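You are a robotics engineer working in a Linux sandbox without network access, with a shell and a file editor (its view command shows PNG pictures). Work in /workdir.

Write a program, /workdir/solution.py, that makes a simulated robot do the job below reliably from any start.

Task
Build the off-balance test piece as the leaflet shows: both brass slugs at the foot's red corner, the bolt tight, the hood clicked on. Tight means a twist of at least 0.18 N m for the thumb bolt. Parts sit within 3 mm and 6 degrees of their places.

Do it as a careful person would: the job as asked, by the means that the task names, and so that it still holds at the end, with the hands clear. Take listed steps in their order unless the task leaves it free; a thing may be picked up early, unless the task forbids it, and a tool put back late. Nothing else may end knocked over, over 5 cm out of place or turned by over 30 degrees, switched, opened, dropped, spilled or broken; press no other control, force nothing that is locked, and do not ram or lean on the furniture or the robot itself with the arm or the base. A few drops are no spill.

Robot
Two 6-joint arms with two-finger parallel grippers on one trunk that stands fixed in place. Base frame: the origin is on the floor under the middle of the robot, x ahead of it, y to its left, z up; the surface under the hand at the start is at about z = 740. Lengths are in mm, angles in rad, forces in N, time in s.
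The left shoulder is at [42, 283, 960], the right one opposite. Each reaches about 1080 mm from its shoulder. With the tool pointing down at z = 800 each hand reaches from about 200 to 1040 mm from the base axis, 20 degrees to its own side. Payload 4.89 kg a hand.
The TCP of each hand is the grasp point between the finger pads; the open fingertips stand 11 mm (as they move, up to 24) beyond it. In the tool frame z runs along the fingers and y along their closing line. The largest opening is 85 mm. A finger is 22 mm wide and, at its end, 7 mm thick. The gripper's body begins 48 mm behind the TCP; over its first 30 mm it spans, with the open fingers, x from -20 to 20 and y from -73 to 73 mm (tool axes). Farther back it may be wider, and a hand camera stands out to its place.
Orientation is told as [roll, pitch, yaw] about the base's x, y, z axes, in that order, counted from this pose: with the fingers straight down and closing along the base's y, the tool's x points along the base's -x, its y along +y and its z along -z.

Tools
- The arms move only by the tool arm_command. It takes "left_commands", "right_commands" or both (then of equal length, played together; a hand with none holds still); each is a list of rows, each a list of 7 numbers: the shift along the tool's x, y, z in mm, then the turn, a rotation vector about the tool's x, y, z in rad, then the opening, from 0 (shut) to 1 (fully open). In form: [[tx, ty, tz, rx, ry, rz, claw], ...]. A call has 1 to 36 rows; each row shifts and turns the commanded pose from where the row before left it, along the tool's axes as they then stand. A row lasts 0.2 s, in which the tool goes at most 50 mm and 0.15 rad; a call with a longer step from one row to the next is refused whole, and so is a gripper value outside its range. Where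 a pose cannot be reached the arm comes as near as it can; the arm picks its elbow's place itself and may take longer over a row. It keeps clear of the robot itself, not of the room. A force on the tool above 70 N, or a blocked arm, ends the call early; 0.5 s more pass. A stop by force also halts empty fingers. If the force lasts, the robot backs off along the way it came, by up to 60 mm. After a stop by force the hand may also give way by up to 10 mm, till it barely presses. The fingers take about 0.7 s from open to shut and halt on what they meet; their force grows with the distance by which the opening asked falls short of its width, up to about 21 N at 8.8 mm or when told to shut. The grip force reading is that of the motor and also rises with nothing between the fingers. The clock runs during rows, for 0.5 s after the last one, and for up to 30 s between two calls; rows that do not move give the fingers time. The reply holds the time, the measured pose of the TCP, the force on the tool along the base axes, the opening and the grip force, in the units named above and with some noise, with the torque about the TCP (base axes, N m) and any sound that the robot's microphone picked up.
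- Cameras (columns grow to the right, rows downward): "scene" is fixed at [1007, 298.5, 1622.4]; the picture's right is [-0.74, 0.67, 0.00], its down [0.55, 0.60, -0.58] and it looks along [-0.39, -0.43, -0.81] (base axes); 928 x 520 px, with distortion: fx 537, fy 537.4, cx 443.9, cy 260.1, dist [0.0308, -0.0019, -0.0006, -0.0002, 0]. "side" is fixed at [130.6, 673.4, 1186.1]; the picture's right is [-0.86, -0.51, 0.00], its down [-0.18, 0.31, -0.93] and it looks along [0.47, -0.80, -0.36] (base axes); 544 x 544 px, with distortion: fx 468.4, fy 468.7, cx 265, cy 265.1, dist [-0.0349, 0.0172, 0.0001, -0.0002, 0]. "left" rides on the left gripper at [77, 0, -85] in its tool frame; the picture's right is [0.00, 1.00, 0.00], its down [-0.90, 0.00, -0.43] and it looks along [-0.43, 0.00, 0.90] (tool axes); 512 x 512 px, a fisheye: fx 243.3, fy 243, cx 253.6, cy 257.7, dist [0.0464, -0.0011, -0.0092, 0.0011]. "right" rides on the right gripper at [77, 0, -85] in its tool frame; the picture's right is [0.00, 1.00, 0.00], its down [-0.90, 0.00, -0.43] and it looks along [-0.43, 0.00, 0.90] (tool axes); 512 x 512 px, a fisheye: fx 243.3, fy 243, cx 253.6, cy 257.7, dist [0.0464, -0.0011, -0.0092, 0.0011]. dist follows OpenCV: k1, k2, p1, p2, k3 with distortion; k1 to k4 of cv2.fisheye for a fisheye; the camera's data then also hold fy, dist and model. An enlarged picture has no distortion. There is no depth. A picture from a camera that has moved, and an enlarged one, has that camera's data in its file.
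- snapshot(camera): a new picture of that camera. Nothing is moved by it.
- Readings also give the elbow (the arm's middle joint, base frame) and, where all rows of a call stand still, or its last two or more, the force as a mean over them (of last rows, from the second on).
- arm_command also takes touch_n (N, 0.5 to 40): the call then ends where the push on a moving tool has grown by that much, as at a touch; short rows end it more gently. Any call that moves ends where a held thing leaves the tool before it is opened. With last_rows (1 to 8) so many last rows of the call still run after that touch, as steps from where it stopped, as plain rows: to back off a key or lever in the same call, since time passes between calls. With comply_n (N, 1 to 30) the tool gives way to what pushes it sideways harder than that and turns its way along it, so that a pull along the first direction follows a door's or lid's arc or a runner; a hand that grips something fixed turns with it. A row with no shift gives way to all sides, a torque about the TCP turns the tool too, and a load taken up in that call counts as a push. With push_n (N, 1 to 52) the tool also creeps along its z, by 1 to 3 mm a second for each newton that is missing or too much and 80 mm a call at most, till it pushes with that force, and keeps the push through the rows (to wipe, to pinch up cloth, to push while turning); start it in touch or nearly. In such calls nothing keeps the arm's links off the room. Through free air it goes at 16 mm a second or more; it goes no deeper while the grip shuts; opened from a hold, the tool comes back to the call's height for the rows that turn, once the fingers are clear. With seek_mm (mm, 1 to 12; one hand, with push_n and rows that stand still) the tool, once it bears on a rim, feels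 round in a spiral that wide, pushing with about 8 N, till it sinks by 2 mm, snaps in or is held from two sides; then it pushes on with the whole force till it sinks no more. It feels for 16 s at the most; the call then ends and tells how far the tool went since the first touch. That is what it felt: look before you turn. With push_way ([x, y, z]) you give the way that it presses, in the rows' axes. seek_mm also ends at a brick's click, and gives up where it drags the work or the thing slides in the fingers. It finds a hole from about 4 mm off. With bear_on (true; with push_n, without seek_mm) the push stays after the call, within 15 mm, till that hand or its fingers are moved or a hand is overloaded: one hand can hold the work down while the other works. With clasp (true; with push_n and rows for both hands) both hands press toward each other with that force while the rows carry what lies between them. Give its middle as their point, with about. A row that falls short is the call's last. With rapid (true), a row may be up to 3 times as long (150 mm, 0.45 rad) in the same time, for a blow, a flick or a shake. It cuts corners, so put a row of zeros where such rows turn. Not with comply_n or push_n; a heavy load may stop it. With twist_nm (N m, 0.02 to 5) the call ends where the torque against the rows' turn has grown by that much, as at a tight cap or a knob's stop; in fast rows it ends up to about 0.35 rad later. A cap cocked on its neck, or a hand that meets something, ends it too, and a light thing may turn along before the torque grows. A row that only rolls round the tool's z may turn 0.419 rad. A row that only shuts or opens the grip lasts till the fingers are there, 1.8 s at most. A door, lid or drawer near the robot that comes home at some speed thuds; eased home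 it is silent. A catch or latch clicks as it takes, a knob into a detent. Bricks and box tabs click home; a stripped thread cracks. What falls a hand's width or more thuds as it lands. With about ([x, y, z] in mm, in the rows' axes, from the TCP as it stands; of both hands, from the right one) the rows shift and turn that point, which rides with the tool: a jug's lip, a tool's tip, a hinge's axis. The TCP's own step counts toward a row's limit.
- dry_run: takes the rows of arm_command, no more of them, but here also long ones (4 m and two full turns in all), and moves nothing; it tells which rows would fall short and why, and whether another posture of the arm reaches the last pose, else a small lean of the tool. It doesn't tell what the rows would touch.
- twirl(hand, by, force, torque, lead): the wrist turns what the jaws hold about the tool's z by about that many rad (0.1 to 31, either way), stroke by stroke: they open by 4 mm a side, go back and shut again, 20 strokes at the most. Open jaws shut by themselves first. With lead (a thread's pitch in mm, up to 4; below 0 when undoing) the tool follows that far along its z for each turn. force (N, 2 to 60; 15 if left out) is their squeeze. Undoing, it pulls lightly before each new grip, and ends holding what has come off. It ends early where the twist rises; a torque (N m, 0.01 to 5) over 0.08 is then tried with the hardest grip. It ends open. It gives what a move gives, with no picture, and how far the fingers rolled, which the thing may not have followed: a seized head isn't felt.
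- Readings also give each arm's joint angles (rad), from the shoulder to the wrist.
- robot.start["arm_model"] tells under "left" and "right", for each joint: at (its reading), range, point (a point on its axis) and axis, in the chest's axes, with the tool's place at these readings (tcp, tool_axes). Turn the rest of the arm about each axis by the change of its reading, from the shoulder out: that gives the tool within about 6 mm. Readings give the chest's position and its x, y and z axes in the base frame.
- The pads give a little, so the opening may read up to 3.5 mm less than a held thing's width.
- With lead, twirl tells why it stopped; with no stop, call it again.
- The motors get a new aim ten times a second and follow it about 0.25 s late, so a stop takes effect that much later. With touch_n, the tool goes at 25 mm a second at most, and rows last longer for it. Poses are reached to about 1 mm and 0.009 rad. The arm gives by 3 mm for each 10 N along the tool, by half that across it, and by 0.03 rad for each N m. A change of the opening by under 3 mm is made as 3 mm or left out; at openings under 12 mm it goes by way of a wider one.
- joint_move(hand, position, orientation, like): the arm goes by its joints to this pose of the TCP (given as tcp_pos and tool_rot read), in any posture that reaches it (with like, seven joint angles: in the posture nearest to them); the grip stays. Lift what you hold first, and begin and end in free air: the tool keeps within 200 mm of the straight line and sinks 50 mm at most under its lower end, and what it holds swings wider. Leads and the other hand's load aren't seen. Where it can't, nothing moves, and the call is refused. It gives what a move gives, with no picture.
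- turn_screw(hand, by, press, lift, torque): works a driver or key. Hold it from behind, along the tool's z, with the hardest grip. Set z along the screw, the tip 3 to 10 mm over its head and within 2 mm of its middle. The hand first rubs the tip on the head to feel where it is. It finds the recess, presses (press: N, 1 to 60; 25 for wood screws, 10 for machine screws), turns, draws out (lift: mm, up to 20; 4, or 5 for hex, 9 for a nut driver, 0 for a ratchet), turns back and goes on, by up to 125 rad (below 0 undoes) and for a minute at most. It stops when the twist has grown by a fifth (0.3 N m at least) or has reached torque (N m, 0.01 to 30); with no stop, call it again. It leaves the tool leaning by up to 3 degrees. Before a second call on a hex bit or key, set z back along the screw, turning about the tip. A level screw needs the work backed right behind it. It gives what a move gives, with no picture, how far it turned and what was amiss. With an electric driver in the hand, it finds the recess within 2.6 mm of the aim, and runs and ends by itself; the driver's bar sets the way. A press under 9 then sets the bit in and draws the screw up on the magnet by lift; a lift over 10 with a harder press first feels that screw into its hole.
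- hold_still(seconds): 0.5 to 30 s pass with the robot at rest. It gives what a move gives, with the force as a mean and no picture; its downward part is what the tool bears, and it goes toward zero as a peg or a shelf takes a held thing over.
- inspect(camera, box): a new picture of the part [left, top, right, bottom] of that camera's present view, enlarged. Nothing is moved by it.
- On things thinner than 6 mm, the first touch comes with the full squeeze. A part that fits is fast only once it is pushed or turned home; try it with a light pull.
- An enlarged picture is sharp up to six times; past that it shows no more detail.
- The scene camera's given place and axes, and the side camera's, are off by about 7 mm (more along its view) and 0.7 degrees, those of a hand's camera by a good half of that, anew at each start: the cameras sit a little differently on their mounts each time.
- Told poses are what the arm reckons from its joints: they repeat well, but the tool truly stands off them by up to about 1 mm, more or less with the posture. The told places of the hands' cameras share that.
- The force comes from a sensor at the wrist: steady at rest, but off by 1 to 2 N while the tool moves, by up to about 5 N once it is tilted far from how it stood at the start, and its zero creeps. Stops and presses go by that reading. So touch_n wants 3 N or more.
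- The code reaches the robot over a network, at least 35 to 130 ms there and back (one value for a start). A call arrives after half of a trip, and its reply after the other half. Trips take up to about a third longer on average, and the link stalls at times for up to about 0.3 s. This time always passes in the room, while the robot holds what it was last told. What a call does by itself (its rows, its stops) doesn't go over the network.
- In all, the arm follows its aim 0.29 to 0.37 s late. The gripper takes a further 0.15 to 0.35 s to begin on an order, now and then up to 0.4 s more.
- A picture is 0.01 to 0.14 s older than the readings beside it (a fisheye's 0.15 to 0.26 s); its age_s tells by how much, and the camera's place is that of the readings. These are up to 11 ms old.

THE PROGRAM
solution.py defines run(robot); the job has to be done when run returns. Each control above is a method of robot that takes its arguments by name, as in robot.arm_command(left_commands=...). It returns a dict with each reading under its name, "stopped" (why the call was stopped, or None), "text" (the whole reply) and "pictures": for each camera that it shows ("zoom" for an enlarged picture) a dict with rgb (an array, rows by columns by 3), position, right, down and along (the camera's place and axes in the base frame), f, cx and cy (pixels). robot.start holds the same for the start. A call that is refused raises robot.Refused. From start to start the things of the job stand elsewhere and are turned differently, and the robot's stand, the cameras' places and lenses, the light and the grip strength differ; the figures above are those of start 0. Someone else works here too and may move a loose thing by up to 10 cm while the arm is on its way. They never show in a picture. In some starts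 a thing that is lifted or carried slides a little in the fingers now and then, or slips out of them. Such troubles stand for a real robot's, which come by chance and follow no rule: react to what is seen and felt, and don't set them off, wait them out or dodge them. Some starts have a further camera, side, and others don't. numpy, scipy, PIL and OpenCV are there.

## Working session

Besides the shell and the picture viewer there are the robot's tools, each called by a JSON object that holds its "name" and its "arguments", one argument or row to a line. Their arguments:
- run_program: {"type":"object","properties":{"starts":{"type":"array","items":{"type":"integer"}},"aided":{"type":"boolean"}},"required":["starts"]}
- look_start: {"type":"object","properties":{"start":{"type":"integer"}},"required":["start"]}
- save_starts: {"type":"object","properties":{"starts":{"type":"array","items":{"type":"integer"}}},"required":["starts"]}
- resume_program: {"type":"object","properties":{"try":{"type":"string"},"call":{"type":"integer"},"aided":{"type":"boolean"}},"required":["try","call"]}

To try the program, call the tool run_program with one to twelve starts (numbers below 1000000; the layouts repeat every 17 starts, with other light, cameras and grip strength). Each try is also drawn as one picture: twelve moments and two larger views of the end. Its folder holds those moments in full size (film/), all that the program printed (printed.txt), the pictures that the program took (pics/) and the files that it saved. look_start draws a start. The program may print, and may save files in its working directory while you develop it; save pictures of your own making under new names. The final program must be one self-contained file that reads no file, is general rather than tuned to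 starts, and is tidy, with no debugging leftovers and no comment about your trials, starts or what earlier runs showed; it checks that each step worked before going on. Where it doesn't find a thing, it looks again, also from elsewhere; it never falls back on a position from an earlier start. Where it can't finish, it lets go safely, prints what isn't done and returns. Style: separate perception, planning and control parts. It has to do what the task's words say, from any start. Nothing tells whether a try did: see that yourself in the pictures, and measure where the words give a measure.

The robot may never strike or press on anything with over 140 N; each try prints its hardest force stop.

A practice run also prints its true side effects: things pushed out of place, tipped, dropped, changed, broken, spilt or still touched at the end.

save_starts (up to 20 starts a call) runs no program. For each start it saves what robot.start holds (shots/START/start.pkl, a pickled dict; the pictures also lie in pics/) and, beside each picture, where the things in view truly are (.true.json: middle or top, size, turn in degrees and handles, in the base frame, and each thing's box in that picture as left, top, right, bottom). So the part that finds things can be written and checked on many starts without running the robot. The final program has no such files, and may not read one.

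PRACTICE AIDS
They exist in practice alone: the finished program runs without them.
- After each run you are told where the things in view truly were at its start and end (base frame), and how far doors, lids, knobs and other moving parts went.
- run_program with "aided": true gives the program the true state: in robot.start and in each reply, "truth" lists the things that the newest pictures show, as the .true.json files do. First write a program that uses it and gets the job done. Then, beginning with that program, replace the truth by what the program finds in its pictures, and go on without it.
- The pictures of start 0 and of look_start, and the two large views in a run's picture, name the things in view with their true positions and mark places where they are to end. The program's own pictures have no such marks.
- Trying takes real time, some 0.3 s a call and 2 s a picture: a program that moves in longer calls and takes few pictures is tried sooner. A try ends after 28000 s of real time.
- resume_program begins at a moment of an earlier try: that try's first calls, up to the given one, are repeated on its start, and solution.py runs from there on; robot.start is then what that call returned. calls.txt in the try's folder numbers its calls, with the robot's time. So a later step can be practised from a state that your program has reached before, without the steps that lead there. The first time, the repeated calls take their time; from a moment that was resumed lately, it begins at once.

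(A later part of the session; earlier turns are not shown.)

```bash
cd /workdir && cat src/40_planning.py src/50_control.py
```

```text
# ======================================================================================================================
# Planning
# ======================================================================================================================

STEEPEST = 62 * DEG     # the tool never leans farther than this
PAD_REACH = 4.0         # how far the fingertips go past the point that they hold
PLAY = 13.0             # how much wider than a part the fingers open


class Arm:
    """The kinematics of one arm, which keeps the posture that it starts in."""

    def __init__(self, side, start):
        model = start['arm_model'][side]
        chest, self.tool = pose(start['chest position']), pose(model['tcp'])
        chest[:3, :3], self.tool[:3, :3] = np.transpose(start['chest axes']), np.transpose(model['tool_axes'])
        used = np.ptp(model['range'], axis=1) > 0
        self.home, self.ranges, points, axes = (np.array(model[key])[used] for key in ('at', 'range', 'point', 'axis'))
        self.tool, self.points = chest @ self.tool, apply(chest, points)
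        self.axes = axes @ chest[:3, :3].T / norm(axes, axis=1)[:, None]
        self.sense = -np.sign(self.axes[-1] @ self.tool[:3, 2])
        self.side, self.outward = side, np.sign(self.points[0, 1])

    def forward(self, angles):
        """For sets of the first five angles: the tool's poses, and the joints' points and axes."""
        turns, shifts = np.tile(np.eye(3), (len(angles), 1, 1)), np.zeros((len(angles), 3))
        points, axes = [], []
        for point, axis, change in zip(self.points, self.axes, (angles - self.home[:5]).T):
            points.append(turns @ point + shifts)
            axes.append(turns @ axis)
            turns = turns @ Rotation.from_rotvec(change[:, None] * axis).as_matrix()
            shifts = points[-1] - turns @ point
        tools = np.tile(np.eye(4), (len(angles), 1, 1))
        tools[:, :3] = turns @ self.tool[:3]
        tools[:, :3, 3] += shifts
        return tools, np.stack(points + [turns @ self.points[5] + shifts], 1), np.stack(axes, 1)

    def solve(self, goals):
        """For poses of the tool: the strain of reaching them (infinite if out of reach), the last joint's angle
        counted as a turn about the upward direction, and the points of the wrist's joints."""
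        angles = np.tile(self.home[:5], (len(goals), 1))
        for _ in range(14):
            tools, points, axes = self.forward(angles)
            miss = np.c_[(goals - tools)[:, :3, 3], 300 * (goals - tools)[:, :3, 2]]
            rates = np.dstack([np.cross(axes, tools[:, None, :3, 3] - points[:, :5]),
                               300 * np.cross(axes, tools[:, None, :3, 2])])
            step = np.linalg.solve(rates @ rates.transpose(0, 2, 1) + 30 * np.eye(5), rates @ miss[..., None])[..., 0]
            angles += step / np.maximum(1, abs(step).max(1, keepdims=True) / 0.35)
            angles = angles.clip(self.ranges[:5, 0] + 0.2, self.ranges[:5, 1] - 0.2)
        along_x, along_y = np.einsum('nij,ni->jn', tools[:, :3, :2], goals[:, :3, 0])
        twist = wrap(self.sense * self.home[5] - np.arctan2(along_y, along_x))
        inward = -self.outward * goals[:, 1, 3]
        strain = (3 * np.maximum(0, 0.9 - angles[:, 2]) + 2 * np.maximum(0, abs(twist) - 2.3) + 0.05 * twist ** 2
                  + np.maximum(0, inward + 100) / 400)
        reached = (norm(miss, axis=1) < 1) & (abs(twist) < self.ranges[5, 1] - 0.2) & (inward < 330)
        return np.where(reached, strain, np.inf), twist, points[:, 3:]


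def raised(frames, height):
    return shift(z=height) @ frames


def withdrawn(tool, distance):
    """The tool moved upward within the plane of its pads, so that they slide clear of what is between them."""
    way = np.array(UP) - tool[2, 1] * tool[:3, 1]
    return pose(distance * way / norm(way)) @ tool


def clearance(frames, points, relief):
    """For each pose, how far the lowest of its points stays above a relief."""
    gaps = []
    for first in range(0, len(frames), 400):
        some = np.float32(frames[first:first + 400])
        placed = points @ some[:, :3, :3].transpose(0, 2, 1) + some[:, None, :3, 3]
        gaps.append((placed[..., 2] - relief.under(placed)).min(1))
    return np.concatenate(gaps)


class Space:
    """The room that a skyline leaves for hand and wrist."""

    def __init__(self, skyline):
        self.tight, self.near, self.roomy, self.wide = (skyline.grown(margin) for margin in (0, 4, 12, 60))

    def cost(self, arm, tools, width=FULLY_OPEN):
        """How awkward it is to come down to each pose and to open or shut there; infinite if it cannot be done."""
        costs = (np.arccos(np.clip(-tools[:, 2, 2], -1, 1)) / STEEPEST) ** 2 * 6
        costs[(costs > 6) | (abs(tools[:, 2, 1]) > 0.3)] = np.inf
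        points = np.unique(np.vstack([hand_points(round(width)), hand_points(round(min(width + PLAY, FULLY_OPEN)))]), axis=0)
        for relief, penalty in ((self.tight, np.inf), (self.near, 2), (self.roomy, 0.4)):
            if len(left := np.flatnonzero(np.isfinite(costs))):
                costs[left] += np.where(clearance(tools[left], points, relief) < 0.5, penalty, 0)
        for height in (0, 110):
            if len(left := np.flatnonzero(np.isfinite(costs))):
                strain, _, wrist = arm.solve(raised(tools[left], height))
                costs[left] += np.where((wrist[..., 2] - self.wide.under(wrist)).min(1) > 70, strain / 2, np.inf)
        return costs


@dataclass(eq=False)
class Grasp:
    tool: np.ndarray        # the tool's pose in the part's frame
    width: float
    cost: float = 0.0       # 0 for the grasps that are sure enough to build a part in with


def pinch(point, turn, width, aside=0.0):
    """The tool's pose that holds a point between the ends of its pads."""
    return shift(*point) @ turn @ POINTING_DOWN @ shift(aside, 0, PAD_REACH - finger_length(width))


def grasps(shape):
    """The grasps across a part's sides, across its corners and over its ends, up to turns about its axis.

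    A round part is only sure to be placed well if the camera sees it from the side."""
    found = []
    for pitch, aside in grid(np.arange(-180, 180, 15), (0, -7, 7)):
        sure = -60 <= pitch <= -45 if shape is BOLT else -30 <= pitch <= (30 if shape.folds else 0)
        cost = 1.5 * bool(aside) + 0.5 * (not sure)
        for rank, (z, width) in enumerate(shape.holds):
            found.append(Grasp(pinch((0, 0, z), lean(pitch * DEG), width, aside), width, cost + rank))
            if shape.folds:
                turn, width = spin(30 * DEG) @ lean(pitch * DEG), width / np.cos(30 * DEG)
                found.append(Grasp(pinch((0, 0, z), turn, width, aside), width, cost + 2))
        if shape.height < 40 and pitch % 90 == 0:
            turn = spin(pitch * DEG) @ lean(np.pi / 2) @ spin(np.pi / 2)
            found.append(Grasp(pinch(shape.middle, turn, shape.height, aside), shape.height, cost + 4))
    return found


def equivalents(thing):
    """The poses that describe a thing equally well; a round one gets its y level."""
    placed = thing.pose
    if thing.shape.folds == 0 and abs(placed[2, 2]) < 0.99:
        placed = placed @ spin(np.arctan2(placed[2, 1], placed[2, 0]))
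    return [placed] + [placed @ thing.shape.flip] * thing.shape.reversible


@dataclass(eq=False)
class Transfer:
    """One pick and place: the part's pose before and after, and how it is held."""
    arm: Arm
    start: np.ndarray
    goal: np.ndarray
    grasp: Grasp
    final: bool


class Planner:
    """Finds the best way to bring a thing to its target, or else to a better place and attitude on the table."""

    def __init__(self, bench, thing, tools):
        """`tools` tells for each arm where its tool is now."""
        self.bench, self.thing, self.shape, self.tools = bench, thing, thing.shape, tools
        self.space = Space(bench.skyline(without=thing))
        self.spins = np.array([spin(a) for a in np.arange(0, 360, 60 if self.shape.folds else 15) * DEG])

    def costs(self, arm, frames, options):
        """The cost of each grasp (rows) on a part in each of some poses (columns)."""
        costs = np.full((len(options), len(frames)), np.inf)
        for width in {grasp.width for grasp in options}:
            rows = [k for k, grasp in enumerate(options) if grasp.width == width]
            tools = np.concatenate([frames @ options[k].tool for k in rows])
            costs[rows] = self.space.cost(arm, tools, width).reshape(len(rows), -1)
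        return costs

    def picks(self, options):
        """Each way to pick the thing up: the arm, the thing's pose, the grasps, and their cost at each spin."""
        for arm, now in self.tools.items():
            for start in equivalents(self.thing):
                costs = self.costs(arm, start @ self.spins, options)
                for row, grasp in zip(costs, options):
                    tools = start @ self.spins @ grasp.tool
                    row += grasp.cost + 0.1 * norm(tools[:, :3, :3] - now[:3, :3], axis=(1, 2)) ** 0.5
                    row += 0.4 * (norm(tools[:, :3, 3] - now[:3, 3], axis=1) > 150)
                usable = np.flatnonzero(np.isfinite(costs).any(1))
                if len(usable):
                    yield arm, start, [options[k] for k in usable], costs[usable]

    def cheapest(self, options, goals, extra, paired, final):
        """`paired` tells which spins of the grasp go with which goals; `extra` is what each goal costs as such."""
        best, least = None, np.inf
        for arm, start, usable, picking in self.picks(options):
            costs = picking[:, :, None] + (self.costs(arm, goals, usable) + extra)[:, None] + np.where(paired, 0, np.inf)
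            row, turn, goal = np.unravel_index(costs.argmin(), costs.shape)
            if costs.min() < least:
                grasp = Grasp(self.spins[turn] @ usable[row].tool, usable[row].width)
                best, least = Transfer(arm, start, goals[goal] @ inv(self.spins[turn]), grasp, final), costs.min()
        return best

    def to_target(self, target):
        steps = np.arange(len(self.spins))
        paired = (steps[:, None] - steps) % (6 // self.shape.folds if self.shape.folds else 1) == 0
        options = [grasp for grasp in grasps(self.shape) if grasp.cost == 0]
        return self.cheapest(options, target @ self.spins, 0, paired, True)

    def free_places(self, count):
        """Places on the bare table, within easy reach, that are roomy and not far from the thing."""
        bare = widened(widened(self.bench.bare, 6), -6) & (self.space.tight.heights == TABLE)
        room = Relief(cv2.distanceTransform(np.uint8(bare), cv2.DIST_L2, 5) * Relief.CELL)
        places = grid(np.arange(440, 800, 10), np.arange(-450, 451, 10))
        places = places[room.under(places) > self.shape.size + 15]
        costs = (norm(places - self.thing.middle[:2], axis=1) / 250
                 + np.maximum(0, self.shape.size + 70 - room.under(places)) / 12)
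        places, chosen = places[np.argsort(costs)], []
        while len(places) and len(chosen) < count:
            chosen.append(places[0])
            places = places[norm(places - places[0], axis=1) > 100]
        return chosen

    def resting_goals(self, count):
        """Poses on free places, and for each what is then still to be done, as a cost."""
        if self.shape is BOLT:
            rests = [(lean(BOLT.tilts[0] * DEG) @ spin(angle), 0) for angle in (0, np.pi)]
        else:
            sides = self.spins @ spin(30 * DEG) if self.shape.folds else self.spins[::12]
            rests = [(pose(), 0)] + [(lean(np.pi / 2) @ side, 20) for side in sides]
            rests += [(lean(np.pi), 0 if self.shape.reversible else 40)]
        goals, extra = [], []
        for rank, place in enumerate(self.free_places(count)):
            for turn, cost in rests:
                lowest = apply(turn, self.shape.corners)[:, 2].min()
                level = shift(*-apply(turn, self.shape.middle)[:2], TABLE - lowest) @ turn
                goals += [shift(*place) @ spin(heading) @ level for heading in np.arange(0, 360, 30) * DEG]
                extra += [cost + 0.7 * rank] * 12
        return np.array(goals), np.array(extra)

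    def to_table(self):
        goals, extra = self.resting_goals(3)
        return self.cheapest(grasps(self.shape), goals, extra, True, False) if len(goals) else None


def swing_and_yaw(tool):
    """A tool's orientation as a lean, given as a rotation vector, that follows a turn about the upward direction."""
    axis = np.cross(DOWN, tool[:3, 2])
    swing = axis / np.sinc(np.arctan2(norm(axis), -tool[2, 2]) / np.pi)
    return swing, turn_of(pose(turn=-swing) @ tool @ POINTING_DOWN)[2]


def route(start, goal, wrist_turn, points, ceiling, pace):
    """Poses, about a row apart, between two poses, raised so that the tool's points stay over a relief.

    Of the two ways round, it takes the one that is nearer to the turn that the wrist has to make."""
    (swing_a, yaw_a), (swing_b, yaw_b) = swing_and_yaw(start), swing_and_yaw(goal)
    turn = wrist_turn + wrap(yaw_b - yaw_a - wrist_turn)
    count = 2 + int(max(norm((goal - start)[:3, 3]) / pace, np.hypot(turn, norm(swing_b - swing_a)) / 0.135))
    poses = np.array([pose(start[:3, 3] + t * (goal - start)[:3, 3], swing_a + t * (swing_b - swing_a))
                      @ spin(yaw_a + t * turn) @ POINTING_DOWN for t in np.linspace(0, 1, count)])
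    heights = maximum_filter1d(poses[:, 2, 3] - clearance(poses, points, ceiling), 5)
    heights = np.minimum(np.maximum.accumulate(heights), np.maximum.accumulate(heights[::-1])[::-1])
    poses[:, 2, 3] = np.maximum(poses[:, 2, 3], heights)
    return list(poses)


def viewpoint(point, yaw, pitch, distance):
    """The tool's pose that puts a point straight ahead of its camera."""
    turn = spin(yaw * DEG) @ lean(pitch * DEG) @ POINTING_DOWN
    return moved_to(turn, point - apply(turn @ CAMERA, (0, 0, distance)))


# ======================================================================================================================
# Control
# ======================================================================================================================

FISHEYE_FOCAL, PICTURE_SIZE = 245.0, 512
FREE_PACE, LADEN_PACE, FEELING_PACE = 45.0, 30.0, 2.5      # mm a row
TIGHT = 0.28                                                # N m, well over the 0.18 that the bolt needs


class Mishap(Exception):
    """A step went wrong in a way that another try may mend."""


class Lost(Mishap):
    """A part is not in the fingers, or not where it was thought to be."""


class Hand:
    """One arm with its gripper and camera."""

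    def __init__(self, robot, side):
        self.robot, self.side = robot, side
        self.arm, self.mount = Arm(side, robot.start), Mount()
        self.reply, self.opening = robot.start, FULLY_OPEN
        self.load = self.grasp = None

    def reading(self, name):
        return np.array(self.reply[f'{self.side}_{name}'])

    @property
    def pose(self):
        turn = Rotation.from_euler('xyz', self.reading('tool_rot')).as_rotvec()
        return pose(self.reading('tcp_pos') + self.mount.offset, turn) @ POINTING_DOWN

    @property
    def width(self):
        return float(self.reading('grip_width'))

    @property
    def load_pose(self):
        return self.pose @ inv(self.grasp.tool)

    @property
    def points(self):
        """Points of the hand and of what it holds, in the tool's frame."""
        points = hand_points(round(self.width))
        if self.load:
            corners = self.load.shape.corners
            points = np.vstack([points, np.float32(apply(inv(self.grasp.tool), np.vstack([corners, corners.mean(0)])))])
        return points

    def run(self, rows, **options):
        """Plays rows of shift and turn. Returns why they were stopped, or None."""
        rows = [[*map(float, row), self.opening / FULLY_OPEN] for row in rows]
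        for first in range(0, len(rows), 36):
            self.reply = self.robot.arm_command(**{f'{self.side}_commands': rows[first:first + 36]}, **options)
            if self.load and (abs(self.width - self.grasp.width) > 4 or 'left the tool' in str(self.reply['stopped'])):
                name, self.load = self.load.shape.name, None
                raise Lost(f'the {name} is not in the fingers')
            if self.reply['stopped']:
                return self.reply['stopped']
        return None

    def rows_through(self, poses, pace):
        """Rows that lead through the poses; a pose that is given twice makes a row that stands still."""
        rows, here = [], self.pose
        for there in poses:
            way, turn = (inv(here) @ there)[:3, 3], turn_of(inv(here) @ there)
            count = int(max(norm(way) / pace, norm(turn) / 0.145)) + 1
            rows += [np.r_[way @ pose(turn=turn * k / count)[:3, :3], turn] / count for k in range(count)]
            here = there
        return rows

    def go(self, *poses, pace=FREE_PACE):
        """Moves through free air and comes to rest."""
        stopped = self.run(self.rows_through([*poses, poses[-1], poses[-1]], pace))
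        if stopped or norm((self.pose - poses[-1])[:3, 3]) > 8 or norm(turn_of(inv(self.pose) @ poses[-1])) > 0.06:
            raise Mishap(f'the {self.side} hand did not get to its place ({stopped or "out of reach"})')

    def travel(self, goal, ceiling):
        """Goes up, across and down to a pose, keeping over a relief."""
        wrist_turn = self.arm.solve(goal[None])[1][0] - self.arm.sense * self.reading('joint angles')[-1]
        pace = LADEN_PACE if self.load else FREE_PACE
        poses = route(self.pose, goal, wrist_turn, self.points, ceiling, pace)
        self.go(poses[0], *poses, poses[-1], goal, pace=pace + 3)

    def feel(self, *poses, force=6, pace=FEELING_PACE, **options):
        """Moves through poses until the hand meets a force."""
        self.run(self.rows_through(poses, pace), touch_n=force, **options)

    def press(self, force, rows=3, **options):
        """Presses straight down."""
        self.run(np.zeros((rows, 6)), push_n=force, push_way=(-self.pose[2, :3]).tolist(), **options)

    def click_down(self):
        """Pushes down harder and harder. Returns whether something was heard to snap in."""
        self.feel(raised(self.pose, -12), force=26, pace=1.5)
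        return 'snap' in str(self.reply.get('heard'))

    def set_fingers(self, opening):
        self.opening = min(opening, FULLY_OPEN)
        self.run(np.zeros((1, 6)))

    def take(self, thing, grasp):
        self.load, self.grasp = thing, grasp
        self.set_fingers(0)

    def let_go(self):
        self.load = None
        self.set_fingers(self.grasp.width + PLAY)

    def look(self, point, radius):
        """An enlarged picture of what lies within a radius of a point."""
        x, y, z = apply(inv(self.pose @ CAMERA @ self.mount.seat), point)
        off_axis, distance = np.hypot(x, y) + 1e-6, norm((x, y, z))
        middle = PICTURE_SIZE / 2 + FISHEYE_FOCAL * np.arctan2(off_axis, z) * np.array([x, y]) / off_axis
        half = np.clip(FISHEYE_FOCAL * np.arctan2(radius, distance), 43, 140)
        middle = middle.clip(half + 60, PICTURE_SIZE - half - 60)
        reply = self.robot.inspect(camera=self.side, box=[int(edge) for edge in np.r_[middle - half, middle + half]])
        return View(reply['pictures']['zoom'], self.mount, self.width, z)

    def turn_tight(self):
        """Turns what is between the fingers clockwise for some turns. Returns whether it came to a stop."""
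        self.reply = self.robot.twirl(hand=self.side, by=16, force=15, torque=TIGHT, lead=1.0)
        self.opening = self.width
        return bool(self.reply['stopped'])

    def try_twist(self):
        """The greatest torque, up to a little over TIGHT, that a short clockwise turn of the shut fingers meets."""
        self.run(np.zeros((3, 6)))
        slack, greatest = self.reading('ft_torque')[2], 0.0
        for _ in range(14):
            self.run([(0, 0, 0, 0, 0, 0.015), np.zeros(6), np.zeros(6)])
            greatest = max(greatest, self.reading('ft_torque')[2] - slack)
            if greatest >= TIGHT:
                break
        return greatest
```

```bash
cd /workdir && cat src/60_job.py src/90_debug.py; cat t/p1.py t/p3.py
```

```text
# ======================================================================================================================
# The job
# ======================================================================================================================

RED_POCKET, SECOND_POCKET, THIRD_POCKET = POCKETS
STEPS = (       # what goes in, and where its frame then is in the foot's frame
    ('first aluminium slug in the foot', ALUMINIUM, (*SECOND_POCKET, 14)),
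    ('second aluminium slug in the foot', ALUMINIUM, (*THIRD_POCKET, 14)),
    ('brass slug in the foot', BRASS, (*RED_POCKET, 14)),
    ('carrier', CARRIER, (0, 0, 32)),
    ('first green slug in the carrier', PLASTIC, (*SECOND_POCKET, 50.6)),
    ('second green slug in the carrier', PLASTIC, (*THIRD_POCKET, 50.6)),
    ('brass slug in the carrier', BRASS, (*RED_POCKET, 50.6)),
    ('keeper', KEEPER, (0, 0, 68.6)),
    ('sleeve', SLEEVE, (0, 0, 12)),
    ('end plate', END_PLATE, (0, 0, 88.4)),
    ('bolt in its hole', BOLT, (0, 0, 31)),
    ('bolt tight', None, (0, 0, 26.2)),
    ('hood clicked on', HOOD, (0, 0, 102.5)))
STATIONS = ((470, 390), (630, 520), (790, 390), (630, 260), (790, 130), (630, 0), (470, 130))
CALIBRATING_VIEWS = ((0, 12, 300), (75, 0, 205), (0, -22, 240), (-75, 0, 205))      # yaw, pitch, distance
PECKS = np.vstack([(0, 0), circle(1.7, 6)])
STAND_OFF = 45.0        # how far over its grasp the hand looks at a part


class GaveUp(Exception):
    """The job cannot be finished."""


class Job:
    def __init__(self, robot):
        self.hands = [Hand(robot, side) for side in ('left', 'right')]
        self.bench = Bench()
        self.stack = []         # the foot and what has been built on it
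        self.fallen = set()     # the kinds of part that may lie in odd ways
        self.last_seen = None   # where a part was lost
        self.done = 0

    # Getting about

    def park(self, hand):
        berth = shift(450, 550 * hand.arm.outward, 1050) @ POINTING_DOWN
        if norm((hand.pose - berth)[:3, 3]) > 20:
            hand.travel(berth, self.bench.ceiling(hand.load))

    def bring(self, hand, goal):
        """Brings a hand to a pose, with the other one out of its way."""
        self.park(self.hands[hand is self.hands[0]])
        hand.travel(goal, self.bench.ceiling(hand.load))

    def look_from(self, hand, point, radius, viewpoints):
        """Pictures of a point from those of the viewpoints that the hand can take up."""
        tools = np.array([viewpoint(point, *where) for where in viewpoints])
        costs, views = Space(self.bench.skyline()).cost(hand.arm, tools), []
        for tool in tools[np.isfinite(costs)]:
            self.bring(hand, tool)
            views.append(hand.look(point, radius))
        return views

    def hand_for(self, point):
        """The hand on that point's side, or the one that is already there."""
        return min(self.hands, key=lambda hand: abs(0.3 * hand.pose[1, 3] + 200 * hand.arm.outward - point[1]))

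    # Finding things

    def survey(self, aside=0):
        """Pictures of the whole table from above."""
        views = []
        for hand in self.hands:
            hand.set_fingers(FULLY_OPEN)
            for x, y in STATIONS:
                y = (y + aside) * hand.arm.outward
                self.bring(hand, shift(x - aside, y, 1050) @ POINTING_DOWN)
                views.append(hand.look((x - aside + 24, y, TABLE), 235))
        return views

    def look_round(self, point, first_yaw=-120):
        """Pictures of the table round a point, from three sides."""
        hand = self.hand_for(point)
        hand.set_fingers(FULLY_OPEN)
        return self.look_from(hand, (*point[:2], TABLE), 190, [(first_yaw + k * 120, 0, 350) for k in range(3)])

    def find_foot(self):
        """Finds the foot, calibrates both cameras on it and then takes stock of the bench."""
        places = grid(np.arange(300, 1000, 3.0), np.arange(-600, 600, 3.0))
        for aside in (0, 60):
            views = self.survey(aside)
            rating, foot = max((spot_foot(view, places) for view in views), key=lambda found: found[0])
            if rating < 0.45:
                continue
            middle = apply(foot, (0, 0, 24))
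            close = [view for hand in self.hands[::-1] for view in self.look_from(hand, middle, 52, CALIBRATING_VIEWS)]
            sightings = sightings_of(foot, views + close)
            if all(sum(view.mount is hand.mount for view, _ in sightings) >= 3 for hand in self.hands):
                break
        else:
            raise GaveUp('the foot is not to be seen')
        foot = calibrate(foot, sightings)
        for view in views + close:
            view.mask_fingers()
        foot = max((foot @ spin(k * 60 * DEG) for k in range(6)), key=lambda turned: score(FOOT, turned[None], close)[0])
        nests = [placed for _, placed in search(NEST, views, patch(foot[:3, 3], 1), (0,), Relief())]
        self.stack = [Thing(FOOT, foot, loose=False)]
        self.bench.things = [Thing(NEST, (nests + [raised(foot, -6)])[0], loose=False)] + self.stack
        self.bench.take_stock(views)

    def hunt(self, shape):
        """Looks farther and farther afield until no part of this kind is missing."""
        foot = self.stack[0].middle
        ways = [self.survey, lambda: self.look_round(foot, -100), lambda: self.survey(60)]
        if self.last_seen is not None:
            ways.insert(0, lambda: self.look_round(self.last_seen))
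        for way in ways:
            if not self.bench.missing(shape):
                break
            self.bench.take_stock(way(), self.fallen)
            self.fallen.add(shape)
        if not self.bench.loose(shape):
            raise GaveUp(f'the {shape.name} is not to be found')

    def sits_at(self, thing, target, views):
        """Whether the pictures show a part at its target."""
        others = self.bench.solids(thing)
        placed = fit(thing.shape, target, views, others, (2, 2, 1, 0.02, 0.02, 0.05), reaches=CLOSE)
        top = (0, 0, thing.shape.height)
        return close_score(thing.shape, placed, views, others) > 0.3 and norm(apply(placed - target, top)) < 2.5

    def confirm(self, hand, thing, target):
        """Looks whether a part that the hand has just left sits at its target, if need be from other sides too."""
        middle = apply(target, thing.shape.middle)
        return (self.sits_at(thing, target, [hand.look(middle, thing.shape.size + 15)])
                or self.sits_at(thing, target, self.look_from(hand, middle, thing.shape.size + 25,
                                                              [(yaw, -10, 270) for yaw in (-110, 0, 110)])))

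    # Moving parts

    def plan(self, things, target):
        """The first of the things that can be brought to the target, or else to a better place, and how."""
        planners = [Planner(self.bench, thing, {hand.arm: hand.pose for hand in self.hands}) for thing in things]
        for way in (lambda planner: planner.to_target(target), Planner.to_table):
            for planner in planners:
                if transfer := way(planner):
                    return planner.thing, transfer
        self.last_seen = things[0].middle
        self.bench.things.remove(things[0])
        raise Mishap(f'there is no way to take hold of the {things[0].shape.name}')

    def look_closely(self, hand, thing):
        """Measures a loose thing from just above it."""
        shape, others = thing.shape, self.bench.solids(thing)
        views = [hand.look(thing.middle, shape.size + 25)]
        _, placed = refine(shape, fit(shape, thing.pose, views, others, reaches=(4, 2.5)), views, others)
        if close_score(shape, placed, views, others) < 0.35:
            self.last_seen = thing.middle
            self.bench.disprove(thing)
            raise Mishap(f'the {shape.name} is not where it was')
        thing.pose = placed

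    def reach_for(self, shape, target):
        """Brings a hand over a part of this kind, and plans the transfer on what it sees from there."""
        thing, transfer = self.plan(self.bench.loose(shape), target)
        for _ in range(4):
            hand = next(hand for hand in self.hands if hand.arm is transfer.arm)
            hand.opening = min(transfer.grasp.width + PLAY, FULLY_OPEN)
            self.bring(hand, withdrawn(transfer.start @ transfer.grasp.tool, STAND_OFF))
            self.look_closely(hand, thing)
            width, (thing, transfer) = transfer.grasp.width, self.plan([thing], target)
            change = inv(hand.pose) @ withdrawn(transfer.start @ transfer.grasp.tool, STAND_OFF)
            if (transfer.arm is hand.arm and transfer.grasp.width == width
                    and norm(change[:3, 3]) < 12 and norm(turn_of(change)) < 0.3):
                return hand, thing, transfer
        raise Mishap(f'the {shape.name} looks different each time')

    def pick(self, hand, thing, transfer):
        tool = transfer.start @ transfer.grasp.tool
        hand.feel(withdrawn(tool, STAND_OFF - 5), tool, tool, force=5, pace=5)
        if norm((hand.pose - tool)[:3, 3]) > 2.5:
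            raise Lost(f'the fingers met something over the {thing.shape.name}')
        hand.take(thing, Grasp(inv(transfer.start) @ hand.pose, transfer.grasp.width))

    def hover(self, hand, goal, on_stack):
        """Holds the load over its goal and measures how it is held. Returns the goal as it is seen from there."""
        thing, shape = hand.load, hand.load.shape
        gap = clearance(goal[None], np.float32(shape.corners), self.bench.skyline(thing).grown(20))[0]
        self.bring(hand, raised(goal, 15 - gap) @ hand.grasp.tool)
        ends = np.array([apply(hand.load_pose, (0, 0, z)) for z in (0, shape.height)])
        view = hand.look(ends.mean(0) - (0, 0, 15), shape.size + 30)
        hand.grasp.tool = inv(measure_grasp(shape, hand.pose, hand.grasp, view)) @ hand.pose
        if not on_stack:
            return goal
        base = next(part for part in self.stack[::-1] if part.shape.folds)
        others = [solid.placed(hand.load_pose) for solid in shape.solids]
        others += [solid for part in self.stack if part is not base for solid in part.solids]
        seen = fit(base.shape, base.pose, [view], others, (2, 2, 0.05, 0.001, 0.001, 0.03), reaches=CLOSE)
        return seen @ inv(base.pose) @ goal

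    def lower(self, hand, goal, on_stack):
        """Feels the load down to its goal. Returns whether it got there."""
        def short():
            return (hand.load_pose - goal)[2, 3]

        shape, height = hand.load.shape, short()
        for offset in PECKS if on_stack and shape is BOLT else PECKS[:1]:
            aim = shift(*offset) @ goal @ hand.grasp.tool
            if offset.any():
                hand.go(raised(hand.pose, height - short()))
            hand.go(raised(aim, height))
            hand.feel(raised(aim, -3), force=4 if shape is BOLT else 6)
            if short() < 70:
                break
            height = short() + 3
        if not on_stack:
            return short() < 6
        for options in ({'comply_n': 2}, {'seek_mm': 3})[:1 if shape is BOLT else 2]:
            if 2 < short() < (70 if shape is BOLT else np.inf):
                hand.press(8, **options)
                hand.feel(raised(hand.pose, -3 - short()), comply_n=3)
        if shape is HOOD and short() < 3.5:
            return hand.click_down()
        return short() < 2

    def put(self, hand, goal, on_stack):
        """Puts the load down at its goal and draws back. Returns whether it could."""
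        for _ in range(3):
            if self.lower(hand, self.hover(hand, goal, on_stack), on_stack):
                hand.let_go()
                hand.go(withdrawn(hand.pose, STAND_OFF))
                return True
        return False

    def attempt(self, shape, target):
        """Moves a part of this kind once. Returns the part if it then sits at the target."""
        self.hunt(shape)
        hand, thing, transfer = self.reach_for(shape, target)
        try:
            self.pick(hand, thing, transfer)
            if not self.put(hand, transfer.goal, transfer.final):
                raise Mishap(f'the {shape.name} does not go into its place')
            if not transfer.final:
                thing.pose = transfer.goal
                return None
        except Mishap as mishap:
            print(mishap)
            if self.unload(hand, transfer.start):
                return None
        self.last_seen = hand.pose[:3, 3]
        if transfer.final and norm((self.last_seen - target[:3, 3])[:2]) < 60 and self.confirm(hand, thing, transfer.goal):
            thing.pose, thing.loose = transfer.goal, False
            return thing
        self.fallen.add(shape)
        self.bench.things.remove(thing)
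        return None

    def unload(self, hand, place):
        """Empties a hand and lifts it clear. Returns whether it had a load and put that in the place."""
        with suppress(Mishap):
            if hand.load and self.put(hand, place, False):
                return True
        with suppress(Mishap):
            if hand.load:
                hand.feel(raised(hand.pose, -150), pace=5)
            hand.load = None
            hand.set_fingers(max(hand.width, hand.grasp.width if hand.grasp else 0) + PLAY)
            hand.go(withdrawn(hand.pose, STAND_OFF))
        return False

    def build_in(self, shape, target):
        for _ in range(10):
            try:
                if thing := self.attempt(shape, target):
                    return self.stack.append(thing)
            except Mishap as mishap:
                print(mishap)
        raise GaveUp(f'the {shape.name} could not be put in')

    def tighten(self, target):
        """Screws the bolt down by its head and tries how tight it is."""
        bolt, hand = self.stack[-1], self.hand_for(target[:3, 3])
        width = BOLT.holds[0][1]
        tool = pinch(apply(target, (0, 0, 94)), pose(), width)
        hand.opening = width + PLAY
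        self.bring(hand, raised(tool, STAND_OFF))
        for _ in range(6):
            hand.opening = width + PLAY
            hand.feel(tool, pace=5)
            if hand.turn_tight():
                hand.feel(tool)
                hand.set_fingers(0)
                torque = hand.try_twist()
                hand.set_fingers(width + PLAY)
                hand.go(raised(tool, STAND_OFF))
                if torque > 0.22 and self.confirm(hand, bolt, target):
                    bolt.pose = target
                    return
        raise GaveUp('the bolt does not come tight')

    def build(self):
        self.find_foot()
        for _, shape, place in STEPS:
            target = self.stack[0].pose @ shift(*place)
            if shape:
                self.build_in(shape, target)
            else:
                self.tighten(target)
            self.done += 1

    def stand_clear(self):
        for hand in self.hands:
            with suppress(Mishap):
                if hand.load:
                    self.unload(hand, hand.load.pose)
                self.park(hand)


def run(robot):
    job = Job(robot)
    try:
        job.build()
    except (GaveUp, Mishap, robot.Refused) as reason:
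        print(f'Stopped: {reason}.')
    job.stand_clear()
    left = [name for name, _, _ in STEPS[job.done:]]
    print(f'Not done: {", ".join(left)}.' if left else 'The test piece is built.')


# ---- debug hooks (never part of the final program)
import pickle, time, traceback
np.set_printoptions(precision=1, suppress=True, linewidth=200)
LOG, SHOTS, STATE = open('log.txt', 'w'), [], {'t': 0, 'tag': '', 'truth': []}
_print = print
def note(*a):
    _print('%6.1f' % STATE['t'], *a, file=LOG, flush=True)
def print(*a):
    _print('%.0f' % STATE['t'], *a); note('!!', *a)
def delta(a, b):
    return np.r_[(b - a)[:3, 3], turn_of(b @ inv(a)) / DEG]
def hook(owner, name, after=None, before=None):
    inner = owner[name] if isinstance(owner, dict) else getattr(owner, name)
    def outer(*a, **k):
        c = before(*a, **k) if before else None
        r = inner(*a, **k)
        if after: after(r, c, *a, **k)
        return r
    owner.__setitem__(name, outer) if isinstance(owner, dict) else setattr(owner, name, outer)
class Spy:
    def __init__(s, r): s.r, s.start, s.Refused = r, r.start, r.Refused
    def __getattr__(s, n):
        def f(**k):
            r = getattr(s.r, n)(**k); STATE['t'] = r.get('t', STATE['t']); STATE['reply'] = r
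            if r.get('truth'): STATE['truth'] = r['truth']
            if n != 'inspect':
                h = k.get('hand') or ('left' if 'left_commands' in k else 'right')
                o = {a: b for a, b in k.items() if not a.endswith('commands') and a != 'push_way'}
                extra = [l for l in r['text'].split('\n') if not l.startswith(('t:', 'left_', 'right_', 'chest', 'stopped', 'left joints', 'right joints'))]
                note('   ', h[0], len(k.get(h + '_commands', ())), o or '', np.array(r[h + '_tcp_pos']), 'F', r[h + '_ft_force'], 'Tz', r[h + '_ft_torque'][2], 'w', r[h + '_grip_width'], (r['stopped'] or '')[:110], extra or '')
            return r
        return f
def _look(v, c, hand, point, radius):
    p = dict(STATE['reply']['pictures']['zoom']); p['rgb'] = cv2.imencode('.png', p['rgb'])[1]
    p.update(t=STATE['t'], tag=STATE['tag'], hand=hand.side, w=hand.width, depth=v.focal / v.scale, seat=hand.mount.seat, offset=hand.mount.offset, tool=hand.pose,
             truth=STATE['reply'].get('truth'), things=[(t.shape.name, t.pose, t.loose) for t in STATE['job'].bench.things], load=hand.load and (hand.load.shape.name, hand.grasp.tool, hand.grasp.width))
    SHOTS.append(p); note('  shot', len(SHOTS) - 1, STATE['tag'])
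hook(Hand, 'look', _look)
def tagger(name):
    hook(Job, name, before=lambda *a, **k: STATE.update(tag=name))
for n in ('survey', 'look_round', 'look_closely', 'hover', 'confirm'): tagger(n)
hook(Job, '__init__', lambda r, c, job, robot: STATE.update(job=job))
def _stock(r, c, b, *a, **k):
    note('STOCK', 'missing', [s.name for s in PARTS if b.missing(s)], *['%s%s%.0f' % (t.shape.name[:3], t.middle.round().astype(int), tilt_of(t.pose) / DEG) for t in b.things[::-1] if t.loose])
hook(Bench, 'take_stock', _stock)
hook(Job, 'find_foot', lambda r, c, j: note('FOOT', delta(pose(), j.stack[0].pose), *[np.r_[delta(pose(), h.mount.seat), h.mount.offset] for h in j.hands]))
hook(Job, 'build_in', before=lambda j, s, t: note('==== STEP', s.name))
def _plan(r, c, *a):
    t, m = r; A, B = m.start @ m.grasp.tool, m.goal @ m.grasp.tool
    note('PLAN', t.shape.name, t.middle, m.arm.side, 'final' if m.final else 'table %s' % m.goal[:3, 3], 'w', m.grasp.width, 'tilts %.0f %.0f' % (180 - tilt_of(A) / DEG, 180 - tilt_of(B) / DEG), 'q7', m.arm.solve(np.array([A, B]))[1] / DEG)
hook(Job, 'plan', _plan)
hook(globals(), 'refine', lambda r, c, sh, g, v, o: STATE['tag'] == 'look_closely' and note('REFINE', sh.name, '%.2f' % close_score(sh, r[1], v, o), delta(g, r[1]), 'tilt %.1f' % (tilt_of(r[1]) / DEG)))
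hook(globals(), 'measure_grasp', lambda r, c, sh, tool, g, v, *a: note('INHAND', sh.name, delta(inv(g.tool), inv(tool) @ r), 'edges %.2f' % v.rate(sh, r[None], None, ())[0][0, 0]))
hook(Job, 'hover', lambda r, c, j, h, g, s: note('GOAL', delta(g, r)))
hook(Job, 'lower', lambda r, c, j, h, g, s: note('LOWER', r, delta(g, h.load_pose)))
def _sits(r, c, j, t, g, V):
    o = j.bench.solids(t); p = fit(t.shape, g, V, o, (2, 2, 1, 0.02, 0.02, 0.05), reaches=CLOSE)
    note('SITS', r, t.shape.name, '%.2f' % close_score(t.shape, p, V, o), (rate(t.shape, p[None], V, others=o)[:, 0] * 100).round(), delta(g, p))
hook(Job, 'sits_at', _sits)
hook(Hand, 'try_twist', lambda r, c, h: note('TWIST', r))
import os, re
RNG = np.random.default_rng(int(os.getpid()))
FAULT = {'offset': 0, 'drops': [], 'armed': False, 'seen': set()}
_hover, _travel, _rows = Job.hover, Hand.travel, Hand.run
def hover(job, hand, goal, on_stack):
    r = _hover(job, hand, goal, on_stack)
    if FAULT['offset'] and on_stack and hand.load not in FAULT['seen']:
        FAULT['seen'].add(hand.load); d = circle(FAULT['offset'], 1, RNG.uniform(0, 7))[0]; y = RNG.choice([-1, 1]) * FAULT['offset'] * 1.2
        note('INJECT', d, y); r = shift(*d) @ r @ spin(y * DEG)
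    return r
def travel(hand, goal, ceiling):
    FAULT['armed'] = bool(hand.load) and hand.load.shape.name[:3] in FAULT['drops'] and norm((goal - hand.pose)[:2, 3]) > 40
    _travel(hand, goal, ceiling)
def rows(hand, rows, **k):
    if FAULT['armed']:
        FAULT['armed'] = False; name = hand.load.shape.name; FAULT['drops'].remove(name[:3])
        rows = list(rows)[:32]; n = int(RNG.integers(2, max(3, len(rows) - 4))); note('INJECT drop at row', n, 'of', len(rows))
        hand.reply = hand.robot.arm_command(**{hand.side + '_commands': [[*map(float, r), 0 if i < n else min(1, (hand.grasp.width + 3) / 85)] for i, r in enumerate(rows[:n + 4])]})
        hand.load = None; hand.set_fingers(0)
        raise Lost('injected drop of the ' + name)
    return _rows(hand, rows, **k)
Job.hover, Hand.travel, Hand.run = hover, travel, rows
def truth_of(name):
    return [(t['centre'], t['yaw'], t['tilt']) for t in STATE['truth'] if name.split()[0] in t['name'] and name.split()[-1] in t['name']]
hook(Job, 'look_closely', lambda r, c, j, h, t: STATE['truth'] and note('TRUE', t.middle, truth_of(t.shape.name)))
START = int((re.findall(r'start(\d+)', os.getcwd()) or [-1])[-1])
_run = run
def run(robot):
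    try: _run(Spy(robot))
    except Exception: _print(traceback.format_exc()); note(traceback.format_exc())
    finally: pickle.dump(SHOTS, open('shots.pkl', 'wb'))
from common import *
SH={s.name:s for s in PARTS+FIXTURES+(FOOT,)}
ST=pickle.load(open('/workdir/shots/1/start.pkl','rb')); ARMS=[Arm(s,ST) for s in ('left','right')]
def bench(n):
    bare,th=pickle.load(open('/workdir/t/bench%d.pkl'%n,'rb')); b=Bench(); b.bare=bare; b.things=[Thing(SH[k],p,l) for k,p,l in th]; b.map_clutter(); return b
SEQ=[(ALUMINIUM,(*POCKETS[1],14)),(ALUMINIUM,(*POCKETS[2],14)),(BRASS,(*POCKETS[0],14)),(CARRIER,(0,0,32)),(PLASTIC,(*POCKETS[1],50.6)),(PLASTIC,(*POCKETS[2],50.6)),(BRASS,(*POCKETS[0],50.6)),(KEEPER,(0,0,68.6)),(SLEEVE,(0,0,12)),(END_PLATE,(0,0,88.4)),(BOLT,(0,0,31)),(HOOD,(0,0,102.5))]
def desc(m):
    a,b=m.start@m.grasp.tool,m.goal@m.grasp.tool
    return '%s%s%.0f/%.0f(%.0f/%.0f)'%(m.arm.side[0],'' if m.final else '*w%.0f '%m.grasp.width,180-tilt_of(a)/DEG,180-tilt_of(b)/DEG,*(m.arm.solve(np.array([a,b]))[1]/DEG))
def carry(b,th,tg,tools):
    out=[]
    for k in range(4):
        P=Planner(b,th,tools); m=P.to_target(tg) or P.to_table()
        if m is None: out.append('NONE'); break
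        out.append(desc(m)); th.pose=m.goal
        tools.update({a:shift(450,550*a.outward,1050)@POINTING_DOWN for a in ARMS}); tools[m.arm]=m.goal@m.grasp.tool
        if m.final: break
    return '>'.join(out)
if __name__=='__main__':
  for n in range(18,35):
    b=bench(n); foot=b.things[1]; out=[]; t0=time.time(); tools={a:shift(450,550*a.outward,1050)@POINTING_DOWN for a in ARMS}
    for sh,at in SEQ:
        th=b.loose(sh)[0]; tg=foot.pose@shift(*at)
        out.append(sh.name[:3]+':'+carry(b,th,tg,tools)); th.pose=tg; th.loose=False
    print(n,'%.1f'%(time.time()-t0),' '.join(out))
from p1 import *
rng=np.random.default_rng(int(sys.argv[1])); import collections; C=collections.Counter()
for trial in range(int(sys.argv[2])):
    n=rng.integers(18,35); b=bench(n); foot=b.things[1]; k=rng.integers(len(SEQ))
    for sh,at in SEQ[:k]:
        th=b.loose(sh)[0]; th.pose=foot.pose@shift(*at); th.loose=False
    sh,at=SEQ[k]; th=b.loose(sh)[0]; tilt=83.5 if sh is BOLT else rng.choice([90,180]) if sh.folds and sh is not SLEEVE else 90
    turn=spin(rng.uniform(0,7))@lean(tilt*DEG)@spin(30*DEG+60*DEG*rng.integers(6)); sky=b.skyline(th)
    for _ in range(500):
        at0=foot.middle[:2]+rng.uniform(0,1)*(th.middle-foot.middle)[:2]+rng.normal(0,40,2)
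        p=b.floor().settle(sh,turn,at0[None])[0]; pts=apply(p,np.vstack([sh.corners,(sh.corners+sh.middle)/2,sh.middle])); u=sky.grown(2).under(pts)
        if np.ptp(u)<.1 and u.max()<753: break
    th.pose=p; tools={a:shift(450,550*a.outward,1050)@POINTING_DOWN for a in ARMS}; t0=time.time(); m0=th.middle
    r=carry(b,th,foot.pose@shift(*at),tools); ok='*' not in r.split('>')[-1] and 'NONE' not in r
    C[sh.name[:3],tilt,r.count('>')+1 if ok else 'FAIL']+=1
    if not ok or trial<12: print(n,sh.name,tilt,m0,r,'%.1f'%(time.time()-t0))
print(sorted(C.items(),key=str))
```

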